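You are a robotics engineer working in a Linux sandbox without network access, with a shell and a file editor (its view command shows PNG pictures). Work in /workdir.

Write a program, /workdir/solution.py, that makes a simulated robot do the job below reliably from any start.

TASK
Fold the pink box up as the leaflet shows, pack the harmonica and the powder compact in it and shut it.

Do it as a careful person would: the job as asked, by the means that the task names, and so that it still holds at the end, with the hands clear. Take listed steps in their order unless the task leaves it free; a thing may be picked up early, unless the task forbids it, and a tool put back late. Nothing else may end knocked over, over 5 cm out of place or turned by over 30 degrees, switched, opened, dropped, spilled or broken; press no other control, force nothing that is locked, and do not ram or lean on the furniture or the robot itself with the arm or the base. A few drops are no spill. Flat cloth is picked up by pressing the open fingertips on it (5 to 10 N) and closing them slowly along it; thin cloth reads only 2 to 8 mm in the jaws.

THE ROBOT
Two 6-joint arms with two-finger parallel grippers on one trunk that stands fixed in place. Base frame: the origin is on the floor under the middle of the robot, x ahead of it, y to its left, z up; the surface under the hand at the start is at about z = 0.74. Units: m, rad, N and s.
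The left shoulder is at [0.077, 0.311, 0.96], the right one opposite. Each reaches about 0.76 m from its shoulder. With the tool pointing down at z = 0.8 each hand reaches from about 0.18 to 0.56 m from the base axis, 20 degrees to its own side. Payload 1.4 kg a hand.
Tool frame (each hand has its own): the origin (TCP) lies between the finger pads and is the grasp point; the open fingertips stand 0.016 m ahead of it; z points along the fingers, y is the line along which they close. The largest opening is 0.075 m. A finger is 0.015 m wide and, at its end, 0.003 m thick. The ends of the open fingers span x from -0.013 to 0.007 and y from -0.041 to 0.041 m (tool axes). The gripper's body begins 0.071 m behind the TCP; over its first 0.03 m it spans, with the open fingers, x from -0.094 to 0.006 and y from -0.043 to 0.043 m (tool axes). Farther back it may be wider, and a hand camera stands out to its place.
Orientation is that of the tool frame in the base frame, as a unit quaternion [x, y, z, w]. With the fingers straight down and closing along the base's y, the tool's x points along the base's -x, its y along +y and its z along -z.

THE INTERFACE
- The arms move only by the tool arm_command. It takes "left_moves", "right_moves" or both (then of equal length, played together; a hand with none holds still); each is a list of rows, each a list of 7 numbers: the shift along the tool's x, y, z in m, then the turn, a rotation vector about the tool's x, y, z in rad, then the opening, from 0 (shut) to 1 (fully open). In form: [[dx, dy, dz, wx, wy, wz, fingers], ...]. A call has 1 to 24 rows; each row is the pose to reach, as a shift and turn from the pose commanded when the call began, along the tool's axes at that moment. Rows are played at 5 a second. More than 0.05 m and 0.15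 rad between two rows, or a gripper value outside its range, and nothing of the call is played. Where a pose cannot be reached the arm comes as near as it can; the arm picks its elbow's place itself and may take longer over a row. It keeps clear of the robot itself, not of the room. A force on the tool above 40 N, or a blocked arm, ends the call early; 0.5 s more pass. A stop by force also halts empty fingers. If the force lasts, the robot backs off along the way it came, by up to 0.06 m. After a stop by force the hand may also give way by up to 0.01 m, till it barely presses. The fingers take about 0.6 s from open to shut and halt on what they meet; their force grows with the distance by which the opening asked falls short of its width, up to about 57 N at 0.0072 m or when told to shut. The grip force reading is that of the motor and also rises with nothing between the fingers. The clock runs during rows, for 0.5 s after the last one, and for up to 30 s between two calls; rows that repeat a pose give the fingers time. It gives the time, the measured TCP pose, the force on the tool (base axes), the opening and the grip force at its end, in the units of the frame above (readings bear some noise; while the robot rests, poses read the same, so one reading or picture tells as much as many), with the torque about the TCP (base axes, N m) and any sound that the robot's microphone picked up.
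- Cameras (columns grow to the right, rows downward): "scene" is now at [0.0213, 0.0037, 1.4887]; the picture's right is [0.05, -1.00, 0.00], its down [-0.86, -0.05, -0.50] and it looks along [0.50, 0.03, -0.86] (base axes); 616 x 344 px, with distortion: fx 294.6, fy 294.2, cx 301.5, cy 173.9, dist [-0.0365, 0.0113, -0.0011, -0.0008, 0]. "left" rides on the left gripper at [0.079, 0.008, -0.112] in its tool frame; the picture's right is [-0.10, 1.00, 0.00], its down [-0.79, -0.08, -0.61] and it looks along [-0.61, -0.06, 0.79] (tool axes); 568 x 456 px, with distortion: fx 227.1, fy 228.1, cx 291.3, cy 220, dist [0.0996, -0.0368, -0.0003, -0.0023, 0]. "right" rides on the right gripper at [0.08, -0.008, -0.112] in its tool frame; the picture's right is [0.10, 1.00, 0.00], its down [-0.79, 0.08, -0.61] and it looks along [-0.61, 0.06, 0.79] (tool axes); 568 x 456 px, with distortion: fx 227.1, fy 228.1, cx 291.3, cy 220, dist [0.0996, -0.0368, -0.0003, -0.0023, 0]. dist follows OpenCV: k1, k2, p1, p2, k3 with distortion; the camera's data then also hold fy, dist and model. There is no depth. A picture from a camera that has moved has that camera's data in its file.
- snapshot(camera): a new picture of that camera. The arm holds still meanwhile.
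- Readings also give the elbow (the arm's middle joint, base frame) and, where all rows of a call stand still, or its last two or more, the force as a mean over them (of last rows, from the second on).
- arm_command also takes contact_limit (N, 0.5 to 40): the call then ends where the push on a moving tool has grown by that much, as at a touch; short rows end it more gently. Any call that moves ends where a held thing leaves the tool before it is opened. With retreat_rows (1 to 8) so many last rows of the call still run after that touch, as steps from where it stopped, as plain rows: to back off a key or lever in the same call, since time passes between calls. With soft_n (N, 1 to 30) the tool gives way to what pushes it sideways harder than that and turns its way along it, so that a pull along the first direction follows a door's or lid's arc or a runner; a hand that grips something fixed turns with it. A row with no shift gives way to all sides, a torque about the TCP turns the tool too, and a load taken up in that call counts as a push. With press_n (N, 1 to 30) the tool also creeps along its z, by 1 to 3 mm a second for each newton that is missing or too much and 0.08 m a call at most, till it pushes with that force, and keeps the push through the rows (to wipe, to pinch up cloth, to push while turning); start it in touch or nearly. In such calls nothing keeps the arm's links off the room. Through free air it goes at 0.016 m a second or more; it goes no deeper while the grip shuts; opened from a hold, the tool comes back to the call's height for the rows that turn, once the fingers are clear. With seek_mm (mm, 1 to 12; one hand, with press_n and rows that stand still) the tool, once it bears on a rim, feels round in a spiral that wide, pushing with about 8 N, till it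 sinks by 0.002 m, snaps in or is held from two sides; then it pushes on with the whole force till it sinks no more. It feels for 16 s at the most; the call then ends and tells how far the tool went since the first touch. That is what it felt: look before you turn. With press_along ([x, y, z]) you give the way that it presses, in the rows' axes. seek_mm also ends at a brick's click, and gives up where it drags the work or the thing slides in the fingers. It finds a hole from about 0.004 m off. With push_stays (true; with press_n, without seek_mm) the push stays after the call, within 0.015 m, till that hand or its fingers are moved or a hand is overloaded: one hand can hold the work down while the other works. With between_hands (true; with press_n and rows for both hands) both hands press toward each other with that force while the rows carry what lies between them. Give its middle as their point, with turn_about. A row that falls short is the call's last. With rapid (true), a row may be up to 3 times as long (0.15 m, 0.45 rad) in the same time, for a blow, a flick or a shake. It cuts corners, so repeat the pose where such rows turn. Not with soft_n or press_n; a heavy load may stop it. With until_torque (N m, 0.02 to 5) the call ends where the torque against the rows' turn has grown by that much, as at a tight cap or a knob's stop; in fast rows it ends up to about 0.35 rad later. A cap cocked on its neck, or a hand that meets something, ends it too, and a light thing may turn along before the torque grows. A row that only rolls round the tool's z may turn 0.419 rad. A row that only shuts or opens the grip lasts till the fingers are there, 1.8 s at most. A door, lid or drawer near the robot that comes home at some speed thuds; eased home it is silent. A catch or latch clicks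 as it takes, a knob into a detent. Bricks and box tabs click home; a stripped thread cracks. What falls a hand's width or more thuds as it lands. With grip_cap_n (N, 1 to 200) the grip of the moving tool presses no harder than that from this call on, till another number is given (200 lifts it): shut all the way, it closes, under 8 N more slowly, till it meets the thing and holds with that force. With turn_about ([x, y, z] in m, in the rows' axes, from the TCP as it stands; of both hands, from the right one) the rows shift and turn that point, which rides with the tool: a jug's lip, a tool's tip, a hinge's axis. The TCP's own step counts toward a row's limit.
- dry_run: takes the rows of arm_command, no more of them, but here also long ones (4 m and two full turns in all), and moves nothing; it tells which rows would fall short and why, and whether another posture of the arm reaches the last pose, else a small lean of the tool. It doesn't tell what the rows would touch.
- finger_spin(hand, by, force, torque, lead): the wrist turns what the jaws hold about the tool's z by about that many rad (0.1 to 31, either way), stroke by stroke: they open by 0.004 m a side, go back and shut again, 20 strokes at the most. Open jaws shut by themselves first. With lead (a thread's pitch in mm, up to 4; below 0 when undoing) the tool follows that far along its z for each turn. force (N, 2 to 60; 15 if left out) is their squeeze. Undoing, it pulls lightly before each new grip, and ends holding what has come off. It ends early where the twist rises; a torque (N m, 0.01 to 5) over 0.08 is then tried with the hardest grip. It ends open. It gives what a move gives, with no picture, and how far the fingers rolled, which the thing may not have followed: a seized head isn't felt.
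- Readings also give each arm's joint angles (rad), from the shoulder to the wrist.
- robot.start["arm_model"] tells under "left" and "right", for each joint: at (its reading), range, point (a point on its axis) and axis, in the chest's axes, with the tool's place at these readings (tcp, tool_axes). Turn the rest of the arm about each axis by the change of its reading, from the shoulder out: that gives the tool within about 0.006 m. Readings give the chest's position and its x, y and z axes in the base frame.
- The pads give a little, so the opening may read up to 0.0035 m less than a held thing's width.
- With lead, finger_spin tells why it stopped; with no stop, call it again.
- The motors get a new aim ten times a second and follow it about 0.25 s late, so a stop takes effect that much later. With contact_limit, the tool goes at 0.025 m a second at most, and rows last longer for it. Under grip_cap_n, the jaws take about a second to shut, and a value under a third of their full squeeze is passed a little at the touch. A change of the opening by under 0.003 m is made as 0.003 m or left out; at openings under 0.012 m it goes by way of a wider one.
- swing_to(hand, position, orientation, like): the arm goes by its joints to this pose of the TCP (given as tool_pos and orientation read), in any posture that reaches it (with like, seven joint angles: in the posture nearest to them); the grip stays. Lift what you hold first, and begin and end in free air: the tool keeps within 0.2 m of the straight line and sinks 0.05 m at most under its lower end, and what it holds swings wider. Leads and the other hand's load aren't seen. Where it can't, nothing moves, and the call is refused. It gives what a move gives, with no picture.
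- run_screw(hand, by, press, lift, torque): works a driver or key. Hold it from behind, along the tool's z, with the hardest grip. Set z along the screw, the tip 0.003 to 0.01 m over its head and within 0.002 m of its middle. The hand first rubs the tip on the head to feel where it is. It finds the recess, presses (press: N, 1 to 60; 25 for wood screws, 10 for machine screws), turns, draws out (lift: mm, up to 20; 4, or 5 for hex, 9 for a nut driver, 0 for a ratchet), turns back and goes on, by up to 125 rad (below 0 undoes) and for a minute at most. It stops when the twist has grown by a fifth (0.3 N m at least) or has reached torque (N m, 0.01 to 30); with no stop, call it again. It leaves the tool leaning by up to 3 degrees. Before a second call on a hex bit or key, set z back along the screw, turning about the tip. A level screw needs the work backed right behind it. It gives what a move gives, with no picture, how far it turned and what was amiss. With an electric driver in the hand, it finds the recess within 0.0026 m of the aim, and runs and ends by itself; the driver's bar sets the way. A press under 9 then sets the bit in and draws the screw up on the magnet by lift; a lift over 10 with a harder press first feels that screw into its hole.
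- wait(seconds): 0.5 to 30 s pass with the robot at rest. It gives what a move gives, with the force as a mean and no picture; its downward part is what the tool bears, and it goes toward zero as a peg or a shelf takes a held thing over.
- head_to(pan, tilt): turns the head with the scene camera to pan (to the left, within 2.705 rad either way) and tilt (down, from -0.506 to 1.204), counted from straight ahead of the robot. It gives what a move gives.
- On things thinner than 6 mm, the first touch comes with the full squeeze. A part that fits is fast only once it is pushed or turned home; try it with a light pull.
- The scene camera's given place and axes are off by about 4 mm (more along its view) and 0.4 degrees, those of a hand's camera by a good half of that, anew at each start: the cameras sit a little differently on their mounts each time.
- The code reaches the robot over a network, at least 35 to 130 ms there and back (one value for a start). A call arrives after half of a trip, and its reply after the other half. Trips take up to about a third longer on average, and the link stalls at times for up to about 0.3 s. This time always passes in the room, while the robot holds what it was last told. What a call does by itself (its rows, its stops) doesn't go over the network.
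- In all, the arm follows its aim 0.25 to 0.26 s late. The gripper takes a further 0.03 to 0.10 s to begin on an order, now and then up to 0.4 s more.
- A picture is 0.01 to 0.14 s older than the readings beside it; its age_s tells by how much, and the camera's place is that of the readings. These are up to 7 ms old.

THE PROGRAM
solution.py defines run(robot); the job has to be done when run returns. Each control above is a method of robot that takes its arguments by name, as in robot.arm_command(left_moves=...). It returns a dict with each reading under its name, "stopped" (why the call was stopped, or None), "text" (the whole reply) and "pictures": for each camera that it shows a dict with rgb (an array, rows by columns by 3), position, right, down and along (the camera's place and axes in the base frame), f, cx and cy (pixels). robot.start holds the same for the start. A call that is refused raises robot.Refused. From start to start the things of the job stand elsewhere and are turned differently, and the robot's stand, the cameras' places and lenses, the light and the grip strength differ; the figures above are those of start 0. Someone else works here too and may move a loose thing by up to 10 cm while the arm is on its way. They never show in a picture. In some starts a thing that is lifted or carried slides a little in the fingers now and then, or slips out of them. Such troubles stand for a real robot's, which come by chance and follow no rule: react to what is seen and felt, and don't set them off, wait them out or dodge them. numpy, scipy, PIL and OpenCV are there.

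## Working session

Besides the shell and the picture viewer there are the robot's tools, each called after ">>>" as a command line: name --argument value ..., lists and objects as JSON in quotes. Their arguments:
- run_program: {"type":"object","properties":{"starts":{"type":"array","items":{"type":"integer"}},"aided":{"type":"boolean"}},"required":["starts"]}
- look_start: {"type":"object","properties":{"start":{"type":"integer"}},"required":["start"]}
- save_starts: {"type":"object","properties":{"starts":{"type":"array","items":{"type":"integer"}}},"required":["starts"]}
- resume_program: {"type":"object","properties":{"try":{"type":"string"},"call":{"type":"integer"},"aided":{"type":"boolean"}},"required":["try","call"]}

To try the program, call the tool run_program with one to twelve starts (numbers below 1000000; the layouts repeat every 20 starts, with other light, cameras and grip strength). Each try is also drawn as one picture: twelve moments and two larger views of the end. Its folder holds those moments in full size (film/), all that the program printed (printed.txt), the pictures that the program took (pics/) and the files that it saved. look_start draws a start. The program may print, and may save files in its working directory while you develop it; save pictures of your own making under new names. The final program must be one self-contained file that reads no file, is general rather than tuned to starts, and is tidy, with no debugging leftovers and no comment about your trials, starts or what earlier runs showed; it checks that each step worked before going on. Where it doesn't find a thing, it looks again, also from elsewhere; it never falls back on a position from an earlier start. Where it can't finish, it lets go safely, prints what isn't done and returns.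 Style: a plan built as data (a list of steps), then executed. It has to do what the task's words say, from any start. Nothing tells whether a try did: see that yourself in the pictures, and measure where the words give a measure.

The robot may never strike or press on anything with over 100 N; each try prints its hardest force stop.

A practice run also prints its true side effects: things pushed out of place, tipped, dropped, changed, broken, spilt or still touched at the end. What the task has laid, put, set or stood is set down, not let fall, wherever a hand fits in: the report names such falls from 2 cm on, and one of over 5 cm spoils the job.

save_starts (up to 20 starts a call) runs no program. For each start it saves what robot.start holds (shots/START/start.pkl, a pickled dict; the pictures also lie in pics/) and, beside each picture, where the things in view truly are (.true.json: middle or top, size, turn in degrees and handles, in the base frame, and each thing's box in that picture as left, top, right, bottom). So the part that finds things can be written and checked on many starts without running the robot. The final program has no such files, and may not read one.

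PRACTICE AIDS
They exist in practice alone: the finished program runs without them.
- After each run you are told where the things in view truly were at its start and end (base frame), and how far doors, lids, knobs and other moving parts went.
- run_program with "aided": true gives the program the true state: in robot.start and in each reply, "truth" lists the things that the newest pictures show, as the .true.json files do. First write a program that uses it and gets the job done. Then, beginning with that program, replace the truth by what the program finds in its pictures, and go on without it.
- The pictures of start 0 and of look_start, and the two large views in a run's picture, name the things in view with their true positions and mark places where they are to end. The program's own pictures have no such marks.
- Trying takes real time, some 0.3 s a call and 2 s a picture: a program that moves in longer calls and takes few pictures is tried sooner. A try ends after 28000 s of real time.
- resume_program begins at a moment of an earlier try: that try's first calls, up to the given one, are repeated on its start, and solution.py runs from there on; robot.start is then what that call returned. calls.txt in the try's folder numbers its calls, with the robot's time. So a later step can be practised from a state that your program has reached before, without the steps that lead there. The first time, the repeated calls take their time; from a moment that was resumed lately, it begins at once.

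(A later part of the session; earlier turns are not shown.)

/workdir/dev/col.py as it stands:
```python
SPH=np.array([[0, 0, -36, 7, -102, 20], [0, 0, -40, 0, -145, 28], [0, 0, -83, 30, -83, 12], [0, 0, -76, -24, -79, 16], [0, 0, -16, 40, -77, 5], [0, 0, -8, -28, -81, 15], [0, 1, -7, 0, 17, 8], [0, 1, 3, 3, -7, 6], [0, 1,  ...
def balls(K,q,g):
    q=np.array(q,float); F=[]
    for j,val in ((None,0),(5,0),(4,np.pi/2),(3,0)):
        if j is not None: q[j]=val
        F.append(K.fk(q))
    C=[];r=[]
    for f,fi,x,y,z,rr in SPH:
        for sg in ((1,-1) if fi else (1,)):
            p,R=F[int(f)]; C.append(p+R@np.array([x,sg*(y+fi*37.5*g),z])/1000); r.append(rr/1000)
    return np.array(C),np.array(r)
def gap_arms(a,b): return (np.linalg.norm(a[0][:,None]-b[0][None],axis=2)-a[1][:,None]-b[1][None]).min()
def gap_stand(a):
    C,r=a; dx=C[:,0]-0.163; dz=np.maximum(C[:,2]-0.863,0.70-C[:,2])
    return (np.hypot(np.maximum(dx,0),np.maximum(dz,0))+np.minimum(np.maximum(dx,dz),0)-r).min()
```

```bash
cd /workdir && cat src/g_job.py && cat dev/y1.py && cat dev/mk.sh && ls dev
```

```text
# ---------------------------------------------------------------- looking

U, V = np.eye(3)[:2]
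# Poses from which a left hand looks at the flat blank: its shift from the blank's middle (m),
# its lean away from the arm's foot and to its left, and its roll (degrees).
SURVEY = [((0.0, 0.09, 0.14), 0, 0, 0), ((0.07, 0.02, 0.07), 35, 0, 55), ((-0.03, 0.03, 0.07), 0, -30, 50),
          ((0.0, 0.0, 0.05), 0, 0, -10), ((0.03, 0.10, 0.07), 10, 25, -40), ((0.0, 0.06, 0.06), -5, -15, -70)]


def leaning(direction, degrees):
    """Points down, leant by so many degrees toward a level direction."""
    return np.sin(np.radians(degrees)) * unit(direction) - np.cos(np.radians(degrees)) * UP


class Job:
    """The robot, what it believes, and its ways to look."""

    def __init__(self, robot):
        self.robot = robot
        self.belief = Belief(robot.start)
        self.hands = Hands(robot, self.belief)
        self.hold = self.work_place = self.sight = self.taken = None
        self.touched = set()

    def snap(self, camera):
        """Takes a picture. The last sight is kept as (camera, view, the arm's joint readings)."""
        view = View(self.hands.call("snapshot", camera=camera)["pictures"][camera])
        self.sight = (camera, view, None if camera == "scene" else self.hands.joints(camera))
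        return view

    def viewpoint(self):
        return self.belief.camera(*self.sight, self.belief.mean)

    def look(self, camera, widest=10):
        """Updates the belief from a new picture. False if the picture does not fit it."""
        self.snap(camera)
        return self.belief.see(*self.sight, widest)

    def check(self, camera):
        """Looks at a box that may have slid a little; from the head, if a hand's camera makes nothing of it."""
        self.belief.loosen(PART["box"], (0.008, 0.008, 0.05))
        if not (self.look(camera, 16) or self.look("scene", 10)):
            raise Trouble("the box is not where it was")

    def expect(self, name, angle, sigma=3):
        self.belief.reset(FOLD[name], angle, sigma)

    def measure(self, camera, name):
        """Looks how far a crease is folded that may stand at any angle."""
        self.snap(camera)
        self.expect(name, self.belief.likeliest_fold(*self.sight, name), 8)

    def shows(self, name, rival):
        """Whether the last picture bears out the believed fold of a crease, as against a rival angle."""
        return self.belief.evidence(*self.sight, name, rival) > -0.2

    def angle(self, name):
        return self.belief.mean[FOLD[name]]

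    def on_table(self, at, axes, **more):
        """A hand's pose from a place (m) and axes in the base frame."""
        B, centre = self.belief.box()
        return Pose(B.T @ (at - centre) * 1000, B.T @ axes, **more)


def way_to(job, goal):
    """The shift (box axes, mm) and the turn (rad) that take the box to (x, y, yaw)."""
    B, centre = job.belief.box()
    return B.T @ (np.r_[goal[:2], TABLE] - centre) * 1000, (goal[2] - job.belief.mean[2] + np.pi) % (2 * np.pi) - np.pi


def is_at(job, goal, mm=7, radians=0.06):
    shift, twist = way_to(job, goal)
    return np.linalg.norm(shift) < mm and abs(twist) < radians


def head_views(job):
    """Pictures of the table from the head, turned anew for each, with the arms out of the way."""
    for hand in HANDS:
        job.hands.park(hand)
    for pan, tilt in ((0, 1.1), (0.35, 1.0), (-0.35, 1.0)):
        if not np.allclose(job.hands.reading["head pan, tilt"], (pan, tilt), atol=0.02):
            job.hands.reading = job.hands.call("head_to", pan=pan, tilt=tilt)
        yield job.snap("scene")


def find_box(job):
    if not any(job.belief.search_box(view) and job.belief.see(*job.sight, 6) for view in head_views(job)):
        raise Trouble("the box is not to be seen")


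def calibrate(job, hand):
    """Learns an arm's flaws and its camera's mount by looking at the flat blank from several sides."""
    side, views, good = SIDE[hand], [], 0
    before = job.belief.mean.copy(), job.belief.cov.copy()
    for shift, out, across, roll in SURVEY:
        at = np.r_[np.clip(job.belief.box()[1][:2], (0.33, -0.03), (0.37, 0.03)), TABLE] + np.multiply(shift, (1, side, 1))
        ahead = unit((at - job.belief.arms[hand].points[0]) * (1, 1, 0))
        left = np.cross(UP, ahead)
        z = np.tan(np.radians(out)) * ahead + side * np.tan(np.radians(across)) * left - UP
        axes = frame(z, left) @ turn(UP, side * np.radians(roll))
        job.hands.travel(hand, job.on_table(at, axes))
        good += job.look(hand, 32 if good < 2 else 16)
        views.append(job.sight[1])
    job.belief.see_fingertips(hand, views)
    job.hands.park(hand)
    learnt = job.belief.mean.copy(), job.belief.cov.copy()
    job.belief.loosen(PART["box"], FIRST_SIGMA[PART["box"]])
    still = job.look("scene", 10) and is_at(job, learnt[0][PART["box"]], 4, 0.02)
    job.belief.mean, job.belief.cov = learnt if still and good >= 4 else before
    if not still or good < 4:
        raise Trouble(f"the {hand} camera does not see the blank lie still")
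ATTEMPTS=2; MAXCALLS=600
def run(robot): dev_run(robot)
#!/bin/bash
cd /workdir; cat src/*.py dev/wrap.py "$@" > solution.py
ang.py
cam.py
clear.py
col.py
e1.py
e10.py
e11.py
e2.py
e3.py
e4.py
e5.py
e6.py
e7.py
e8.py
e9.py
ed.py
feas.py
fit0.py
fitcol.py
kin.py
lg.sh
lib0.py
lib1.py
lib2.py
load.py
mk.sh
mock.py
off.py
p.sh
pk.sh
redo.py
seeks.py
show.py
wrap.py
x1.py
x2.py
x3.py
x4.py
x5.py
y1.py
y2.py
```

```bash
cd /workdir && cat src/h_fold.py
```

```text
# ---------------------------------------------------------------- folding

FINGER = 3.0
BITE = 13.0


def crease_keeps(bend):
    """The angle to which a crease springs back from its sharpest bend."""
    return max(0.0, 0.57 * (bend - 12.5))


def touch_down(job, hand, pose, above=12):
    """Lowers a hand gently onto its place and then builds up the pose's push."""
    job.hands.move(hand, pose.shifted(above * UP), mm=14)
    job.hands.learn_trim(hand)
    job.hands.move(hand, pose.shifted(-UP), pose, mm=4)


def carried(pose, shift, twist):
    """A pose that goes along as the box is shifted and turned."""
    return pose.but(at=turn(UP, twist) @ pose.at + shift, axes=turn(UP, twist) @ pose.axes)


ON_INNER_WALL = Pose((-10, -170, CARD), frame(leaning(V, 24), V), 0)
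ON_FRONT_WALL = ON_INNER_WALL.but(at=(-10, -124, CARD))
ON_LID = Pose((35, 255, CARD), frame(-UP, V), 0)


DRAG_GRIPS = {"left": ON_LID.but(at=(25, 165, CARD)), "right": ON_FRONT_WALL.but(at=(-40, -120, CARD))}


def drag_once(job):
    """Slides the blank with each hand's fingertips pressed on one of its ends, the harder the farther that end goes."""
    hands = job.hands
    for hand, grip in DRAG_GRIPS.items():
        hands.travel(hand, grip.shifted(80 * UP))
    job.check("scene")
    shift, twist = way_to(job, job.work_place)
    ways = {hand: carried(grip, shift, twist).at - grip.at for hand, grip in DRAG_GRIPS.items()}
    lengths = {hand: np.linalg.norm(way) + 1 for hand, way in ways.items()}
    longest, pushes = max(lengths.values()), {}
    for hand, grip in DRAG_GRIPS.items():
        press = 2 + 11 * lengths[hand] / longest
        touch_down(job, hand, grip.but(push=-press * UP))
        pushes[hand] = press * (0.5 * ways[hand] / lengths[hand] - UP)
    count = 1 + int(longest / 24)
    for share in np.minimum(np.arange(1, count + 5) / count, 1):
        goals = {hand: carried(grip, share * shift, share * twist).but(push=pushes[hand]) for hand, grip in DRAG_GRIPS.items()}
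        hands.move_both(goals, {hand: length / count / 4.5 for hand, length in lengths.items()})
        lags = {hand: (goal.at - hands.pose(hand).at) * (1, 1, 0) for hand, goal in goals.items()}
        if share == 1 and max(map(np.linalg.norm, lags.values())) < 5:
            break
        pushes = {hand: pushes[hand] + 0.1 * lags[hand] for hand in HANDS}
    for lift in (0, 60):
        hands.move_both({hand: hands.pose(hand).shifted(lift * UP) for hand in HANDS}, dict.fromkeys(HANDS, 20))
    job.belief.reset(PART["box"], job.work_place, (0.01, 0.01, 0.06))
    if not job.look("scene", 10):
        find_box(job)


def drag(job, mm):
    """Slides the blank to its work place, unless it lies within so many mm of it."""
    for _ in range(4):
        if not is_at(job, job.work_place, mm, 0.007 * mm):
            drag_once(job)
    if not is_at(job, job.work_place, 18, 0.12):
        raise Trouble("the box does not slide to where it can be worked on")


class Crease:
    """The crease of a panel whose parent lies flat, as a hand that closes its jaws along `jaws` works it."""

    def __init__(self, name, along, jaws):
        (u, v), (du, dv) = PANELS[name][1:3]
        self.name, self.out, self.jaws = name, np.array([du, dv, 0.0]), np.array(jaws, float)
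        self.hinge = np.array([u, along, CARD / 2] if du else [along, v, CARD / 2])
        self.width = max(np.dot(corner - self.hinge[:2], (du, dv)) for corner in PANELS[name][3][0])
        self.outer = np.sign(np.dot(self.jaws, self.out))

    def axes(self, tilt):
        return frame(leaning(self.out, tilt), self.jaws)

    def on_outside(self, angle, radius):
        """A point on the panel's outer face when it stands at this angle."""
        return self.hinge + radius * leaning(self.out, 90 + angle) + CARD / 2 * leaning(self.out, angle)

    def hover(self, angle=0):
        """Open jaws over the panel, from where the hand's camera sees it."""
        return self.astride(-3, WIDE, 12).shifted((45 + 0.6 * angle) * UP)

    def astride(self, tilt, gap, inset, press=0.0):
        """The inner fingertip presses on the card, so far inside the crease."""
        return Pose(self.hinge - inset * self.out + CARD / 2 * UP, self.axes(tilt), gap,
                    (0, -self.outer * (gap / 2 + FINGER), TIP), -press * UP)

    def by_edge(self, angle, press=0.0, gap=None):
        """The panel's edge lies a little way up the outer pad; the inner fingertip lies on its face."""
        slant = np.radians(min(angle, 90))
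        if gap is None:
            gap = min(WIDE, BITE / np.tan(slant) + CARD / np.sin(slant))
        return Pose(self.on_outside(angle, self.width), self.axes(max(angle - 90, 0)), gap,
                    (0, self.outer * gap / 2, TIP - BITE), -press * UP)

    def on_face(self, angle, tilt, gap, press):
        """The outer fingertip presses on the outer face of a panel that is bent over."""
        return Pose(self.on_outside(angle, self.width - BITE), self.axes(tilt), gap,
                    (0, self.outer * gap / 2, TIP), press * leaning(-self.out, 0.5 * (180 - angle)))


def pry_up(job, hand, crease, tilt=23, press=27):
    """Pins the card with one fingertip, grips the lying panel's edge with the other pad and tilts the hand.

    Each stroke starts from what the crease kept of the last. True once two have held."""
    hands, gap, level, strokes = job.hands, 67.5, -3, 0
    inset = gap + FINGER - crease.width
    tilted = crease.astride(tilt, gap - 6, inset - 3, press)
    for _ in range(5):
        touch_down(job, hand, crease.astride(level, WIDE, inset, press))
        hands.move(hand, crease.astride(level, gap, inset, press).but(gap=gap - 9), rest=3, grip_cap_n=18)
        if hands.reading[hand + "_grip_force"] < 3 and not strokes:
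            hands.move(hand, crease.astride(level, WIDE, inset), crease.astride(level, WIDE, inset).shifted(12 * UP))
            level = max(level - 2.5, -8)
            continue
        hands.move(hand, tilted.but(gap=gap - 20), degrees=6)
        strokes += hands.reading[hand + "_grip_force"] > 3
        hands.move(hand, tilted.but(gap=WIDE, push=-12 * UP), rest=1)
        hands.move(hand, crease.astride(tilt, WIDE, inset), crease.astride(tilt / 2, WIDE, inset).shifted(12 * UP))
        if strokes == 2:
            break
    hands.move(hand, crease.hover(), grip_cap_n=200)
    job.expect(crease.name, 7 * strokes, 3)
    return strokes == 2


def pinch_up(job, hand, crease, top):
    """Shuts the jaws on a raised panel, which stands it up, and bends it on to `top`. True if they hold it."""
    angle = job.angle(crease.name)
    touch_down(job, hand, crease.by_edge(angle, gap=WIDE).shifted(8 * crease.out), above=25)
    poses = [crease.by_edge(a, 6) for a in (angle, 30, 40, 50, 65, 90, top) if a >= angle]
    job.hands.move(hand, *[pose.but(gap=max(pose.gap - 5, 0)) for pose in poses], mm=6, degrees=5, rest=1,
                   grip_cap_n=22)
    return job.hands.gap(hand) > 0.8


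# How a bent panel is pressed down: its angle, the hand's tilt, the jaws' gap and the push.
PRESS_SIDE = ((136, 44, 0, 19.5), (141, 42, 14, 22), (149, 20, 26, 24.5), (157, 4, 28, 26))
PRESS_WING = ((130, 38, 0, 8), (139, 34, 14, 9), (156, 16, 26, 10), (176, 2, 28, 18))
PRESS_FLAP = ((134, 40, 0, 4), (134, 36, 14, 3))


def press_flat(job, hand, crease, pressing):
    """Bends a raised panel over, presses it down and lets it rise again slowly. False if the jaws missed it."""
    if not pinch_up(job, hand, crease, pressing[0][0] - 4):
        job.hands.move(hand, job.hands.pose(hand).but(gap=WIDE), crease.hover(90), grip_cap_n=200)
        return False
    bend = pressing[-1][0]
    kept = crease_keeps(bend) + 5
    for row in pressing:
        job.hands.move(hand, crease.on_face(*row), mm=6, degrees=4, rest=1, grip_cap_n=200)
    last = crease.on_face(kept - 16, 0, 28, 0)
    job.hands.move(hand, *[crease.on_face(a, 0, 28, 0) for a in np.linspace(bend - 12, kept - 16, 5)], mm=10)
    job.hands.move(hand, last.shifted(35 * UP), crease.hover(kept))
    job.expect(crease.name, kept)
    for name in CREASES:
        if PANELS[name][0] == crease.name:
            job.expect(name, -17)
    return True


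def fold_lying(job, hand, crease, pressing):
    """Folds a panel that lies on the table: pries it up, then presses it flat so that it stays upright."""
    job.hands.travel(hand, crease.hover(100))
    for _ in range(4):
        job.hands.move(hand, crease.hover(100 if crease.name in job.touched else 0))
        if crease.name in job.touched:
            job.measure(hand, crease.name)
        job.touched.add(crease.name)
        job.check(hand)
        if job.angle(crease.name) < 24:
            if not pry_up(job, hand, crease):
                continue
            job.check(hand)
        if press_flat(job, hand, crease, pressing):
            job.check(hand)
            if job.shows(crease.name, 10):
                return
    raise Trouble(f"the {crease.name} panel does not stay up")


def lift_edge(job, hand, crease):
    """Pries the inner wall up a little, so that a finger gets under its edge."""
    job.hands.travel(hand, crease.hover().shifted(70 * UP))
    job.hands.move(hand, crease.hover())
    job.check(hand)
    if not pry_up(job, hand, crease, 38, 22):
        raise Trouble("the inner wall does not come off the table")
    job.expect(crease.name, 20, 5)


def on_panel(angles, name, spot, pointing, face, gap=0.0, press=0.0):
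    """Fingertips at a spot of a panel, pointing along it, with the tool's y out of its inner (1) or outer (-1) face."""
    R, t = panel_poses(angles)[name]
    return Pose(R @ (*spot, CARD / 2) + t, R @ frame((*pointing, 0), face * UP), gap, push=-press * UP)


def back_off(pose, mm):
    return pose.shifted(-mm * pose.axes[:, 2])


def pin(job, hand, pose, press):
    """Holds the card down on the table with the shut fingertips."""
    job.hands.travel(hand, pose.shifted(110 * UP))
    touch_down(job, hand, pose.but(push=-press * UP))


def fold_ear(job, hand, name, face, slant):
    """Pinches an ear from above and twists it well past its place."""
    side, (u, v), (_, dv), _ = PANELS[name]
    s, stands, splay, top = np.sign(u), job.angle(side), job.angle(name), 163

    def grip(ear, wall=88, gap=0.0):
        return on_panel({**job.belief.angles(), side: wall, name: ear}, name, (s * 123, v + dv * 38), (-s, dv * slant), face, gap)

    def around(ear):
        return grip(ear, gap=45).but(at=grip(ear, stands).at)

    job.hands.travel(hand, around(splay / 2).shifted(85 * UP))
    job.hands.move(hand, around(splay / 2).shifted(40 * UP))
    job.check(hand)
    job.hands.move(hand, around(splay / 2), mm=14)
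    job.hands.move(hand, grip(0), mm=4, rest=1)
    job.hands.move(hand, *[grip(ear) for ear in np.linspace(0, top, 7)[1:]], rest=1)
    held = job.hands.gap(hand) > 0.8
    kept = crease_keeps(top)
    job.hands.move(hand, grip(110), grip(kept), around(kept), around(kept).shifted(85 * UP), mm=14)
    if not held:
        raise Trouble(f"the {name} slipped from the jaws")
    job.expect(name, kept)
    job.check(hand)


def flatten_ear(job, hand, name):
    """Sweeps a back ear round with one finger and squeezes it against its side wall, so that it stays square."""
    side, (u, v), _, _ = PANELS[name]
    s, height = np.sign(u), 36
    root = s * (81.5 + height / np.tan(np.radians(job.angle(side))))

    def finger(inward, behind, gap, push=(0, 0)):
        axes = frame(leaning(-V, 14) + 0.008 * max(4 - inward, 0) * s * U, U)
        return Pose((root - s * inward, v + behind, height), axes, gap, (0, -s * gap / 2, TIP), (-s * push[0], push[1], push[1]))

    job.hands.travel(hand, finger(-32, 44, 0).shifted(90 * UP))
    job.hands.move(hand, finger(-32, 44, 0).shifted(45 * UP))
    job.check(hand)
    job.hands.move(hand, finger(-32, 44, 0), finger(-8, 44, 0), finger(10, 42, 0, (1.7, -1)), finger(32, 30, 0, (0.5, -2)),
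                   finger(34, 26, 66, (0, -2.3)), finger(33, 0, 62, (0, -2.5)), finger(25, -26, 52, (0, -1.5)), mm=10)
    shut = finger(0, -28, 0).but(at=(s * 80, v - 28, height))
    job.hands.move(hand, shut, mm=4, rest=2)
    held = job.hands.gap(hand) > 4
    job.hands.move(hand, finger(16, -28, 18), finger(38, -12, 41), finger(40, 12, 48), finger(40, 12, 60).shifted(40 * UP),
                   finger(40, -40, 60).shifted(40 * UP), finger(40, -40, 60), mm=12)
    job.hands.move(hand, finger(50, -40, 44, (2, 0)), mm=4, rest=1)
    job.hands.move(hand, finger(40, -40, 66), finger(40, -40, 66).shifted(70 * UP), mm=12)
    if not held:
        raise Trouble(f"the {name} slipped from the finger")
    job.expect(name, crease_keeps(175))
    job.expect(side, 87)
    job.check(hand)


def side_grip(job, wall, gap=0.0, press=0.0):
    return on_panel({**job.belief.angles(), "side+": wall}, "side+", (122, 30), (-1, -0.85), -1, gap, press)


def hold_side(job, hand):
    """Pinches the far side wall, as it leans, and presses the box onto the table."""
    around = side_grip(job, 87, 70)
    job.hands.travel(hand, around.shifted(90 * UP))
    job.hands.move(hand, around.shifted(40 * UP))
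    job.check(hand)
    job.hands.move(hand, around, mm=14)
    job.hands.move(hand, side_grip(job, 87), rest=2)
    if job.hands.gap(hand) < 0.8:
        raise Trouble("the jaws missed the side wall")
    job.hands.move(hand, side_grip(job, 90.5, 0, 16))


def let_go(job, hand):
    """Takes a hand's push off, opens jaws that hold card, lifts the hand clear and parks it."""
    pose = job.hands.pose(hand)
    rise = (125 - pose.at[2]) * UP
    if rise[2] > 10:
        holding = job.hands.gap(hand) > pose.gap + 0.8
        free = pose.but(gap=job.hands.gap(hand) + 32) if holding else pose
        job.hands.move(hand, pose, free, rest=1, grip_cap_n=200)
        job.hands.move(hand, free.shifted(0.6 * rise), free.shifted(rise + 30 * SIDE[hand] * V))
    job.hands.park(hand)


ALONG_FRONT = -38


def raise_front(job, hand):
    """Pinches the pried inner wall and carries the front wall up by it, with little bend between the two."""
    def grip(front, bend, gap=0.0):
        angles = {**job.belief.angles(), "front": front, "rim": 0.15 * bend, "inner": 0.85 * bend}
        return on_panel(angles, "inner", (ALONG_FRONT, -200 + BITE), (0, 1), 1, gap)

    def under_edge(front, bend, gap):
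        pose = grip(front, bend)
        return Pose(back_off(pose, BITE).at, slanted, gap, (0, -gap / 2 - CARD / 2, TIP - BITE - 2))

    slanted = frame(leaning(V, 42), V)
    outside = Pose((ALONG_FRONT, -210, 2), slanted, 40, (0, -20, TIP))
    job.hands.travel(hand, outside.shifted(110 * UP))
    job.hands.move(hand, outside.shifted(50 * UP))
    job.check(hand)
    touch_down(job, hand, outside)
    job.hands.move(hand, outside.shifted(19 * V), under_edge(1, 24, 30), under_edge(5, 32, 12), grip(10, 38), mm=6, rest=1)
    job.hands.move(hand, *[grip(front, 40 - 0.25 * front) for front in (24, 38, 52, 66, 78)], mm=10, rest=1)
    held = job.hands.gap(hand) > 0.8
    job.hands.move(hand, grip(60, 20), grip(40, 20), grip(40, 20, 36), back_off(grip(40, 20, 36), 35), mm=12)
    if not held:
        raise Trouble("the jaws missed the inner wall")


def on_inner_wall(front, rim, inner, reach, tilt, gap, ahead, down):
    """The leading fingertip on the inner wall's outer face, `reach` beyond its crease, pushing ahead and down."""
    R, t = panel_poses({**dict.fromkeys(CREASES, 0), "front": front, "rim": rim, "inner": inner})["inner"]
    return Pose(R @ (ALONG_FRONT, -142.5 - reach, 0) + t, frame(leaning(V, tilt), V), gap,
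                (0, gap / 2 + FINGER / 2, TIP), ahead * V - down * UP)


# The inner wall is pushed close to its crease, so that the narrow rim bends first.
UPRIGHT = [(50, 3, 26, 16, 45, 50, 1.5, 0), (65, 3, 29, 15, 45, 50, 2, 0), (80, 4, 32, 15, 45, 44, 2.5, 0.5)]
ROLL_OVER = [(90, 8, 40, 15, 48, 36, 6, 4), (90, 22, 45, 15, 48, 30, 6.5, 7.5), (90, 48, 45, 16, 36, 25, 4.5, 9),
             (90, 72, 45, 18, 24, 23, 3, 9), (90, 90, 47, 23, 10, 23, 2, 7)]
ROLL_DOWN = [(90, 90, 56, 32, 2, 26, 2, 5), (90, 90, 62, 45, 0, 30, 2, 4), (90, 90, 65, 54, 0, 32, 2, 2)]


def roll_in(job, hand):
    """Pushes the front wall upright, rolls the inner wall in over the ears and squeezes it home."""
    def push(rows):
        for row in rows:
            job.hands.move(hand, on_inner_wall(*row), mm=8)

    start = on_inner_wall(34, 2, 22, 16, 45, 50, 0, 0)
    job.hands.move(hand, start.shifted((0, -55, 45)), start.shifted((0, -35, 0)), start.shifted((0, -8, 0)), mm=14)
    push(UPRIGHT)
    for name, angle, sigma in zip(("front", "rim", "inner"), UPRIGHT[-1], (8, 2, 6)):
        job.expect(name, angle, sigma)
    job.check(hand)
    push(ROLL_OVER)
    job.hands.move(OTHER[hand], side_grip(job, 88.7, 0, 16))
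    push(ROLL_DOWN)
    job.hands.move(hand, astride_front(8), astride_front(0), mm=4, rest=2)
    for name, angle in (("front", 90), ("rim", 88), ("inner", 92)):
        job.expect(name, angle, 0.5)


def astride_front(gap, height=11):
    """The jaws about the double wall, leant so that the other hand has room on the rim."""
    return Pose((ALONG_FRONT, -73, height), frame(leaning(U, 25), V), gap)


def holds_front(job, hand):
    return 6 < job.hands.gap(hand) < 12


def clasp_front(job, hand):
    """Shuts a double wall that has sprung open: one finger stands the front wall up, the other sweeps the inner in."""
    def outside(v, height, tilt, gap, ahead=0.0):
        return Pose((ALONG_FRONT, v, height), frame(leaning(V, tilt), V), gap, (0, -gap / 2, TIP), ahead * V)

    job.hands.travel(hand, outside(-150, 130, 45, 66))
    job.hands.move(hand, outside(-150, 30, 45, 66))
    job.hands.move(hand, outside(-110, 30, 45, 66), outside(-80, 40, 45, 66, 2.5), outside(-79, 38, 20, 52, 2.5),
                   outside(-79, 24, 5, 42, 2.5), outside(-79, 14, 0, 36, 2), mm=8)
    job.hands.move(hand, astride_front(8), astride_front(0), mm=4, rest=2)


ON_RIM = Pose((62, -71, 63), frame(-0.33 * U - 0.55 * V - UP, U + 0.5 * V), 0)


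def seat_tabs(job, hand):
    """The other hand presses on the rim while the jaws ease off the double wall, till both tabs have clicked home."""
    hands, helper = job.hands, OTHER[hand]
    if not holds_front(job, hand):
        clasp_front(job, hand)
    if not holds_front(job, hand):
        raise Trouble("the inner wall does not lie against the front wall")
    job.hold = None
    let_go(job, helper)
    hands.travel(helper, ON_RIM.shifted((0, 70, 80)))
    hands.move(helper, ON_RIM.shifted((0, 15, 30)))
    job.check(helper)
    grip = hands.pose(hand)
    touch_down(job, helper, ON_RIM.but(push=-8 * UP))
    for press in (20, 24, 26, 26):
        if hands.clicks < 2:
            hands.move(hand, grip, rest=2)
            hands.move(helper, ON_RIM.but(push=-press * UP), rest=1)
            hands.move(hand, grip.but(gap=10), grip.but(gap=10), grip.but(gap=16), rest=1)
    hands.move(helper, ON_RIM, ON_RIM.shifted(15 * UP), ON_RIM.shifted((0, 70, 80)))
    hands.park(helper)
    hands.move(hand, grip.but(gap=40), grip.but(gap=44).shifted(80 * UP))
    if not hands.clicks:
        raise Trouble("the tabs do not click home")
```

```bash
cd /workdir && cat src/f_hands.py && cat dev/wrap.py
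```

```text
# ---------------------------------------------------------------- moving the hands

WIDE = 75.0
TIP = 16.0
# A hand that is commanded farther ahead of its place than this (m) is taken for blocked.
LONGEST_LEAD = 0.1
# How far a hand may fall short of a pose, in mm; a degree counts as 1.7 mm.
WORST_MISS = 30
STAND_FRONT, STAND_TOP = 0.17, 0.88


class Trouble(Exception):
    """A step did not work."""


@dataclass(frozen=True)
class Pose:
    """Where a hand is to be, in box axes and mm: its `point` (tool axes) is at `at` and pushes with `push` (N)."""
    at: tuple
    axes: np.ndarray
    gap: float = WIDE
    point: tuple = (0, 0, TIP)
    push: tuple = (0, 0, 0)

    def but(self, **changes):
        return replace(self, **changes)

    def shifted(self, shift):
        return self.but(at=np.add(self.at, shift), push=(0, 0, 0))

    def toward(self, other, share):
        def mix(a, b):
            return np.multiply(a, 1 - share) + np.multiply(b, share)
        return Pose(mix(self.at, other.at), self.axes @ from_rotvec(share * to_rotvec(self.axes.T @ other.axes)),
                    mix(self.gap, other.gap), mix(self.point, other.point), mix(self.push, other.push))


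def read_pose(reading, hand):
    return Rotation.from_quat(reading[hand + "_orientation"]).as_matrix(), np.array(reading[hand + "_tool_pos"])


def relative_row(origin, command):
    (R, place), (axes, at, gap) = origin, command
    return [*map(float, R.T @ (at - place)), *map(float, to_rotvec(R.T @ axes)), gap / WIDE]


class Hands:
    """Drives the arms, making up for their flaws, their softness and their joints' friction.

    The robot counts rows from the pose last commanded, which is kept as a hand's `aim`."""

    def __init__(self, robot, belief):
        self.robot, self.belief, self.arms = robot, belief, belief.arms
        self.reading, self.clicks = robot.start, 0
        self.aim = {hand: read_pose(self.reading, hand) for hand in HANDS}
        self.goal, self.load, self.way, self.trim = {}, {}, {}, {}
        self.opening = {hand: min(WIDE, self.gap(hand)) for hand in HANDS}
        self.parking = {hand: arm.solve_afresh(np.diag([-1.0, 1, -1]), np.array([0.3, SIDE[hand] * 0.36, 0.99]))[0]
                        for hand, arm in self.arms.items()}
        for hand in HANDS:
            self.give_up_goal(hand)

    def call(self, control, **arguments):
        """Calls one of the robot's controls and counts the clicks that were heard meanwhile."""
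        reply = getattr(self.robot, control)(**arguments)
        self.clicks += "".join(re.findall("heard:.*", reply["text"])).count("click")
        return reply

    def give_up_goal(self, hand):
        self.goal[hand] = self.joints(hand)
        self.load[hand], self.way[hand], self.trim[hand] = np.zeros((3, 6))

    def joints(self, hand):
        return np.array(self.reading[hand + "_joint angles"])[JOINTS]

    def gap(self, hand):
        return self.reading[hand + "_finger_gap"] * 1000

    def pose(self, hand, point=(0, 0, TIP), q=None):
        """The pose that a hand has, or has at the joint readings q."""
        R, place = self.arms[hand].pose(self.joints(hand) if q is None else q, self.belief.flaw(hand))
        B, centre = self.belief.box()
        return Pose(B.T @ ((place - centre) * 1000 + R @ point), B.T @ R, self.opening[hand], point)

    def solve(self, hand, pose, seed=None):
        """Joint readings for a pose, the joint torques of its push, and the miss in mm."""
        B, centre = self.belief.box()
        R, arm, flaw = B @ pose.axes, self.arms[hand], self.belief.flaw(hand)
        lever = R @ pose.point / 1000
        place = centre + B @ pose.at / 1000 - lever
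        q, miss = arm.solve_afresh(R, place, flaw) if seed is None else arm.solve(R, place, seed, flaw)
        force = B @ pose.push
        return q, arm.chain(q)[2].T @ np.r_[force, np.cross(lever, force)], miss * 1000

    def strain(self, hand, pose):
        """How far (mm) a hand falls short of a pose that lies a little farther out, and how near its joints' ends are."""
        B, centre = self.belief.box()
        arm = self.arms[hand]
        out = unit((pose.at + B.T @ (centre - arm.points[0]) * 1000) * (1, 1, 0))
        q, _, miss = self.solve(hand, pose.shifted(10 * out))
        return miss + 20 * max(0.2 - np.minimum(q - arm.low, arm.high - q).min(), 0)

    def command(self, hand):
        """The pose to command so that a hand reaches its goal and pushes with its load; it keeps off the stand."""
        arm, goal = self.arms[hand], self.goal[hand]
        lead = self.load[hand] / STIFFNESS + FRICTION_LAG * self.way[hand] + self.trim[hand]
        lead = lead * LONGEST_LEAD / max(np.linalg.norm(arm.pose(goal + lead)[1] - arm.pose(goal)[1]), LONGEST_LEAD)
        axes, place = arm.pose(np.clip(goal + lead, arm.low + 0.01, arm.high - 0.01))
        half = self.opening[hand] / 2 + 25
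        corners = place + np.array([(0, half, -51), (0, -half, -51), (-8, 43, -70), (-8, -43, -70), (98, 0, -122)]) @ axes.T / 1000
        place[0] += STAND_FRONT - corners[corners[:, 2] < STAND_TOP, 0].min(initial=STAND_FRONT)
        return axes, place, self.opening[hand]

    def play(self, paths, **options):
        """Runs, for one hand or both, a path of (joint readings, joint torques, opening in mm)."""
        queue = [{} for _ in max(paths.values(), key=len)]
        for hand, path in paths.items():
            for commands, (q, load, gap) in zip(queue, path + path[-1:] * len(queue)):
                self.way[hand] = np.clip(self.way[hand] + (q - self.goal[hand]) / 0.002, -1, 1)
                self.goal[hand], self.load[hand], self.opening[hand] = q, load, float(np.clip(gap, 0, WIDE))
                commands[hand] = self.command(hand)
        self.send(queue, **options)

    def next_rows(self, queue):
        """Takes as much from a queue of commands as one call holds, cut into rows that are short enough."""
        last, rows = self.aim, []
        while queue and len(rows) < 24:
            ways = {hand: (to_rotvec(last[hand][0].T @ axes), at - last[hand][1], gap)
                    for hand, (axes, at, gap) in queue[0].items()}
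            count = 1 + int(max(max(np.linalg.norm(twist) / 0.143, np.linalg.norm(shift) / 0.047)
                                for twist, shift, _ in ways.values()))
            last = {hand: (last[hand][0] @ from_rotvec(twist / count), last[hand][1] + shift / count, gap)
                    for hand, (twist, shift, gap) in ways.items()}
            rows.append(last)
            if count == 1:
                queue.pop(0)
        return rows

    def send(self, queue, **options):
        """Commands a queue of {hand: (axes, place, opening)}. A stop makes both arms aim at where they are."""
        while queue:
            rows, before = self.next_rows(queue), self.reading
            moving = list(rows[0])
            self.reading = self.call("arm_command", **options, **{
                hand + "_moves": [relative_row(self.aim[hand], row[hand]) for row in rows] for hand in moving})
            self.aim.update({hand: rows[-1][hand][:2] for hand in moving})
            stopped = self.reading["stopped"]
            if not stopped and "out of reach" not in self.reading["text"]:
                continue
            halted = HANDS if stopped else moving
            self.aim.update({hand: read_pose(before, hand) for hand in halted})
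            for hand in moving:
                self.aim_afresh(hand)
            if not stopped or "left the tool" not in stopped:
                for hand in halted:
                    self.give_up_goal(hand)
                raise Trouble(f"the {moving[0]} arm was stopped: {stopped or 'a pose is out of reach'}")
            for hand in HANDS:
                if hand not in moving and self.load[hand].any():
                    self.send([{hand: self.command(hand)}])
            row = re.search(r"row (\d+)", stopped)
            queue = rows[min(int(row[1]) if row else 0, len(rows) - 1):] + queue

    def aim_afresh(self, hand):
        """Commands outright the pose that a hand has, as a stop leaves its aim unknown."""
        self.aim[hand] = read_pose(self.reading, hand)
        with suppress(self.robot.Refused):
            self.reading = self.call("swing_to", hand=hand, position=self.reading[hand + "_tool_pos"],
                                     orientation=self.reading[hand + "_orientation"],
                                     like=self.reading[hand + "_joint angles"])

    def reach(self, hand, pose, seed=None):
        q, load, miss = self.solve(hand, pose, seed)
        if miss > WORST_MISS:
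            raise Trouble(f"a pose is out of the {hand} arm's reach")
        return q, load

    def path(self, hand, poses, mm, degrees):
        """Straight from pose to pose, by at most so many mm and degrees a row."""
        q, load, path = self.goal[hand], self.load[hand], []
        last = self.pose(hand, poses[0].point, q).but(push=poses[0].push)
        for pose in poses:
            count = 1 + int(max(np.linalg.norm(np.subtract(pose.at, last.at)) / mm, abs(pose.gap - last.gap) / 20,
                                np.degrees(np.linalg.norm(to_rotvec(last.axes.T @ pose.axes))) / degrees,
                                abs(self.solve(hand, pose.but(at=last.at, axes=last.axes), q)[1] - load).max() / 2))
            before, first = load, not path
            for share in np.arange(1, count + 1) / count:
                between = last.toward(pose, share)
                q, load = self.reach(hand, between, q)
                load = before + (load - before) * share if first else load
                path.append((q, load, between.gap))
            last = pose
        return path

    def move(self, hand, *poses, mm=25, degrees=7, rest=0, **options):
        """Goes through the poses and rests for so many rows."""
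        path = self.path(hand, poses, mm, degrees)
        self.play({hand: path + path[-1:] * rest}, **options)

    def move_both(self, poses, mm):
        self.play({hand: self.path(hand, [pose], mm[hand], 7) for hand, pose in poses.items()})

    def swing(self, hand, q, gap):
        """Goes by the joints, through free air."""
        count = 2 + int(abs(q - self.goal[hand]).max() / 0.11)
        self.trim[hand] = self.trim[hand] / 2
        self.play({hand: [(step, np.zeros(6), gap) for step in np.linspace(self.goal[hand], q, count + 1)[1:]]})

    def travel(self, hand, pose):
        self.swing(hand, self.reach(hand, pose)[0], pose.gap)

    def learn_trim(self, hand):
        """After a slow move through free air, lets the next moves make up for what this one missed."""
        self.trim[hand] = self.trim[hand] + 0.5 * np.clip(self.goal[hand] - self.joints(hand), -0.01, 0.01)

    def park(self, hand):
        if abs(self.parking[hand] - self.goal[hand]).max() > 0.05:
            self.swing(hand, self.parking[hand], self.opening[hand])

# ================================================================ DEV WRAPPER
import pickle, glob, time, traceback
exec(open('/workdir/dev/col.py').read().replace('K.fk(q)','K(q)'))
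np.set_printoptions(precision=1, suppress=True, linewidth=200, legacy='1.25')
MOCK=globals().get('MOCK',False)
TRUE={'side+':'right side','side-':'left side','front ear+':'right front ear','front ear-':'left front ear','back ear+':'right back ear','back ear-':'left back ear','front':'front wall','rim':'wall top','inner':'inner wall','back':'back wall','lid':'lid','flap':'lid flap','wing+':'right lid wing','wing-':'left lid wing'}
BRIEF={n:n.replace('front ear','fe').replace('back ear','be').replace('side','s').replace('wing','w') for n in TRUE}
LOG=open('log.txt','w',buffering=1) if not MOCK else None
def log(*a):
    if LOG: LOG.write(' '.join(map(str,a))+'\n')
class Spy:
    def __init__(s,robot,n=0): s.robot=robot; s.start=robot.start; s.Refused=robot.Refused; s.n=n; s.truth=robot.start.get('truth',[]); s.log=[]
    def __getattr__(s,name):
        def f(**k):
            if s.n>MAXCALLS: raise RuntimeError('too many calls')
            try: o=getattr(s.robot,name)(**k); s.n+=1
            except s.Refused as e: log('  REFUSED',name,str(e)[:200]); raise
            if name=='swing_to': log(f'  #{s.n} swing_to',k['hand'],np.round((np.array(o[k['hand']+'_tool_pos'])-k['position'])*1000),)
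            if name=='snapshot': s.truth=o.get('truth',[])
            for l in o.get('text','').split('\n'):
                if any(w in l for w in ('sound','heard','out of reach','meet','click','thud')): log(f'  #{s.n} !',l[:150])
            if o.get('stopped'): log(f'  #{s.n} STOP',o['stopped'][:150])
            s.last=o; return o
        return f
def true_state(truth):
    a={}; box=None
    for t in truth:
        if t['name']=='pink box': box=t
        for n,tn in TRUE.items():
            if t['name']=='pink box '+tn: a[n]=t['now']
    return box,a
def tell(job,tag='',est=True):
    box,a=true_state(job.robot.truth); b=job.belief; e=b.angles(); s=f'#{job.robot.n} {tag}'
    if box: s+=f" box({box['centre'][0]*1000:.0f},{box['centre'][1]*1000:.0f},{box['yaw']:.0f}"+(f",tilt{box['tilt']}" if box['tilt'] else '')+')'
    if box and est: s+=' err'+str((b.mean[:3]-[*box['centre'][:2],np.radians(box['yaw'])])*[1000,1000,57.3])
    if not box and est: s+=' bel'+str(b.mean[:3]*[1000,1000,57.3])+''.join(f' {BRIEF[n]}={e[n]:.0f}' for n in e if abs(e[n]-job.__dict__.setdefault('tolde',{}).get(n,0))>2); job.tolde=e
    old=job.__dict__.setdefault('told',{})
    for n in a:
        if abs(a[n]-old.get(n,0))>1.5 or est and abs(a[n]-e[n])>4: s+=f' {BRIEF[n]}={a[n]:.0f}'+(f'/{e[n]:.0f}' if est else ''); old[n]=a[n]
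    for t in job.robot.truth:
        if t['name'] in('harmonica','powder compact'):
            c=np.array(t['centre'])*1000
            if np.linalg.norm(c-old.get(t['name'],0))>2: s+=f" {t['name'][:4]}{np.round(c)}y{t['yaw']:.0f}"+(f"t{t['tilt']}" if t.get('tilt') else ''); old[t['name']]=c
    log(s)
def peek(job,tag='',cam='scene'):
    if not MOCK: job.robot.snapshot(camera=cam); tell(job,tag,False)
def where(job,h,tag='',point=(0,0,16)):
    H=job.hands; p=H.pose(h,point); g=H.pose(h,point,H.goal[h])
    if not MOCK: log(f'#{job.robot.n} {tag} {h[0]} at',np.round(p.at).astype(int),'off',np.round(p.at-g.at).astype(int),'o',np.round(np.degrees(to_rotvec(p.axes@g.axes.T))).astype(int),'F',np.round(job.belief.box()[0].T@H.reading[h+'_force']).astype(int),f"gap {H.gap(h):.1f} g{H.reading[h+'_grip_force']:.0f}")
_see=Belief.see; _fit=View.fit
def fit(self,*a):
    global QUALITY; r=_fit(self,*a); QUALITY=(len(r[2]),r[3]); return r
View.fit=fit
def see(self,camera,view,q,widest):
    prior=(self.mean.copy(),self.cov.copy()); ag=_see(self,camera,view,q,widest)
    JOB.robot.log.append(dict(n=JOB.robot.n,camera=camera,q=q,prior=prior,mean=self.mean.copy(),agree=ag,widest=widest,pic={k:v for k,v in JOB.robot.last['pictures'][camera].items() if k!='rgb'},truth=JOB.robot.truth))
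    tell(JOB,f'{camera[0]}{QUALITY}'+('' if ag else ' REJECTED'))
    return ag
Belief.see=see
def logged(owner,name,fmt=lambda r:r):
    f=getattr(owner,name) if owner else globals()[name]
    def g(*a,**k): r=f(*a,**k); log('   ',name,fmt(r)); return r
    setattr(owner,name,g) if owner else globals().__setitem__(name,g)
_mm=lambda r:None if r is None else r*(1000,1000,57.3)
logged(None,'best_grasp',lambda g:(round(np.degrees(np.arctan2(g.heading[1],g.heading[0]))),g.pitch,g.roll)); logged(Thing,'seek',_mm); logged(None,'free_spot',_mm); logged(None,'middle_of_table',lambda r:round(r*1000)); logged(Belief,'likeliest_fold'); logged(Belief,'evidence',lambda r:round(float(r),2))
def hand_points(g):
    P=[(x,s*(g/2+t),z) for s in(-1,1) for z in(8,0,-15,-30,-42) for x in(6,np.interp(-z,[-16,15,30,42],[-6,-35,-55,-94])) for t in(0,3+(16-z)*.364*(x>0))]
    return np.array(P+[(x,y,z) for x in(6,-94) for y in(-43,43) for z in(-55,-100)]+[(x,y,z) for x in(62,100) for y in(-21,21) for z in(-100,-130)],float)
WORST={}; WHY={}; OFFSET=np.zeros(3)
CLUTTER=np.array([[458,676,335,625,78],[458,676,-555,-265,52],[500,640,-520,-300,80],[220,450,407,600,44],[300,370,480,540,60],[220,436,-550,-320,32],[270,400,-490,-385,60],[680,800,-440,470,40],[705,800,-440,470,100],[740,800,-440,470,170],[780,900,-440,470,300]])
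def gap_clutter(b,P):
    C=(np.vstack([b[0],P])-(0,0,TABLE))*1000-OFFSET; r=np.r_[b[1]*1000,np.zeros(len(P))]
    d=np.maximum(CLUTTER[:,None,[0,2,4]]*(1,1,-9)-C,C-CLUTTER[:,None,[1,3,4]])
    D=np.linalg.norm(np.maximum(d,0),axis=2)+np.minimum(d.max(2),0)-r; k,i=np.unravel_index(D.argmin(),D.shape); global CULPRIT; CULPRIT=(k,i-len(b[1]),np.round(C[i]+OFFSET)); return D.min()
def check(H,hand,path):
    def bl(h,q,g): return balls(lambda q:H.arms[h].pose(q,H.belief.flaw(h))[::-1],q,g/75)
    o=bl(OTHER[hand],H.goal[OTHER[hand]],H.opening[OTHER[hand]])
    for q,load,g in path:
        b=bl(hand,q,g); lead=load/STIFFNESS; lead=lead*.1/max(.1,np.linalg.norm(H.arms[hand].pose(q+lead)[1]-H.arms[hand].pose(q)[1])); bc=bl(hand,q+lead,g); R,p=H.arms[hand].pose(q,H.belief.flaw(hand)); arm=H.arms[hand]; c=q+load/STIFFNESS
        for k,v in(('clutter',gap_clutter(b,p+hand_points(g)@R.T/1000)),('arms',min(gap_arms(b,o),gap_arms(bc,o))*1000),('stand',min(gap_stand(b),gap_stand(bc))*1000),('table',min((hand_points(g)@R.T)[:,2].min()+(p[2]-TABLE)*1000+8,(b[0][-7:,2]-b[1][-7:]-TABLE).min()*1000)),('limit',min((c-arm.low).min(),(arm.high-c).min())*573)):
            if v<WORST.get(k,999)-.5: P=H.pose(hand,q=q); WHY[k]=f"{hand[0]} at{np.round(P.at)} z{np.round(P.axes[:,2]*100)} g{g:.0f} "+(f"box{CULPRIT[0]} {hand_points(g)[CULPRIT[1]] if CULPRIT[1]>=0 else CULPRIT[1]} {CULPRIT[2]}" if k=='clutter' else f'{gap_stand(b)*1000:.0f}' if k=='stand' else '')
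            WORST[k]=min(WORST.get(k,999),round(v))
if MOCK:
    _play=Hands.play
    def play(self,paths,**k): [check(self,h,p) for h,p in paths.items()]; return _play(self,paths,**k)
    Hands.play=play
    _solve=Hands.solve
    def solve(self,hand,pose,seed=None):
        r=_solve(self,hand,pose,seed); k='miss' if pose.at[2]<95 else 'high'; WORST[k]=min(WORST.get(k,999),-round(r[2])); return r
    Hands.solve=solve
    Hands.gap=lambda s,h:s.reading[h+"_finger_gap"]*1000+9
    Job.snap=lambda s,c:setattr(s,'sight',(c,None,None)); Job.viewpoint=lambda s:None
    Belief.see=lambda *a:True; Belief.see_fingertips=lambda *a:None; Belief.evidence=lambda *a:1.0; Belief.likeliest_fold=lambda *a:0
    holds=lambda *a:True; print=lambda *a:None; _n=[0]
    def is_packed(*a): _n[0]+=1; return _n[0]%2==0
    def clutter_map(job):
        P=MAP_POINTS*1000-OFFSET; return np.any([(P[...,0]>c[0])&(P[...,0]<c[1])&(P[...,1]>c[2])&(P[...,1]<c[3]) for c in CLUTTER],0).astype(np.uint8)
    PLACES={}
    def seek(s,*a): return PLACES[s.name]
    Thing.seek=seek
    def make_room(job,place,drift): job.work_place=(place+(0.038+OFFSET[1]/1000)*np.array(drift))*(1,1,np.pi/180)
    Hands.clicks=property(lambda s:2,lambda s,v:None)
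    def search(self,view): t=true_state(JOB.robot.truth)[0]; self.mean[:3]=[*t['centre'][:2],np.radians(t['yaw'])]; return True
    Belief.search_box=search
def save_state(job,i):
    H=job.hands
    pickle.dump(dict(i=i,start=job.first,mean=job.belief.mean,cov=job.belief.cov,H={k:getattr(H,k) for k in('aim','goal','load','way','trim','opening','reading','clicks')},hold=next((k for k,v in globals().items() if v is job.hold and v is not None),None),
        job={k:v for k,v in job.__dict__.items() if k not in('robot','belief','hands','sight','first','hold')}),open(f'state_{job.robot.n}.pkl','wb'))
PEEK=(); STEP=0; LAST=99; MAXCALLS=640
def dev_run(robot,resume=None,first=None):
    global JOB,STEP
    spy=Spy(robot); i0=0
    if resume:
        S=pickle.load(open(glob.glob(f'/workdir/runs/{resume[0]}*/state_{resume[1]}.pkl')[0],'rb')); spy.start=S['start']; spy.n=resume[1]; i0=S['i'] if first is None else first
    JOB=job=Job(spy); job.first=spy.start
    if resume:
        job.belief.mean,job.belief.cov=S['mean'],S['cov']; job.hands.__dict__.update(S['H']); job.__dict__.update(S['job']); job.hold=globals()[S['hold']] if S.get('hold') else None
    try:
        for STEP in range(i0,min(len(PLAN),LAST+1)):
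            log(f'== {STEP} {PLAN[STEP].goal} @{spy.n} t={job.hands.reading["clock"]}'); save_state(job,STEP)
            if not achieve(job,PLAN[STEP]): print('GAVE UP',STEP); break
        else: log(f'== end @{spy.n} t={job.hands.reading["clock"]}'); save_state(job,STEP+1); print('reached the end',spy.n)
        withdraw(job); peek(job,'final')
    except Exception as e: print('CRASH in',STEP,traceback.format_exc()[-700:])
    pickle.dump(spy.log,open('looks.pkl','wb'))
if not MOCK:
    import builtins,sys
    def print(*a): log('PRINT',*a); builtins.print(f'#{JOB.robot.n}',*a)
    _move=Hands.move
    def move(self,hand,*poses,**k):
        f=sys._getframe(1); name=f.f_code.co_name
        for part in [[p] for p in poses] if name in SPLIT else [poses]:
            try: _move(self,hand,*part,**k)
            finally: where(JOB,hand,f'{name}:{f.f_lineno-f.f_code.co_firstlineno}',part[-1].point)
            if name in SPLIT or STEP in PEEK and part[-1].at[2]<150 and name not in('let_go','touch_down'): peek(JOB,'   ',hand if name in HANDCAM else 'scene')
    Hands.move=move
    _both=Hands.move_both
    def both(self,poses,mm):
        try: _both(self,poses,mm)
        finally: [where(JOB,h,'both'+str(np.round(p.push).astype(int))) for h,p in poses.items()]
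    Hands.move_both=both
SPLIT=HANDCAM=()
```

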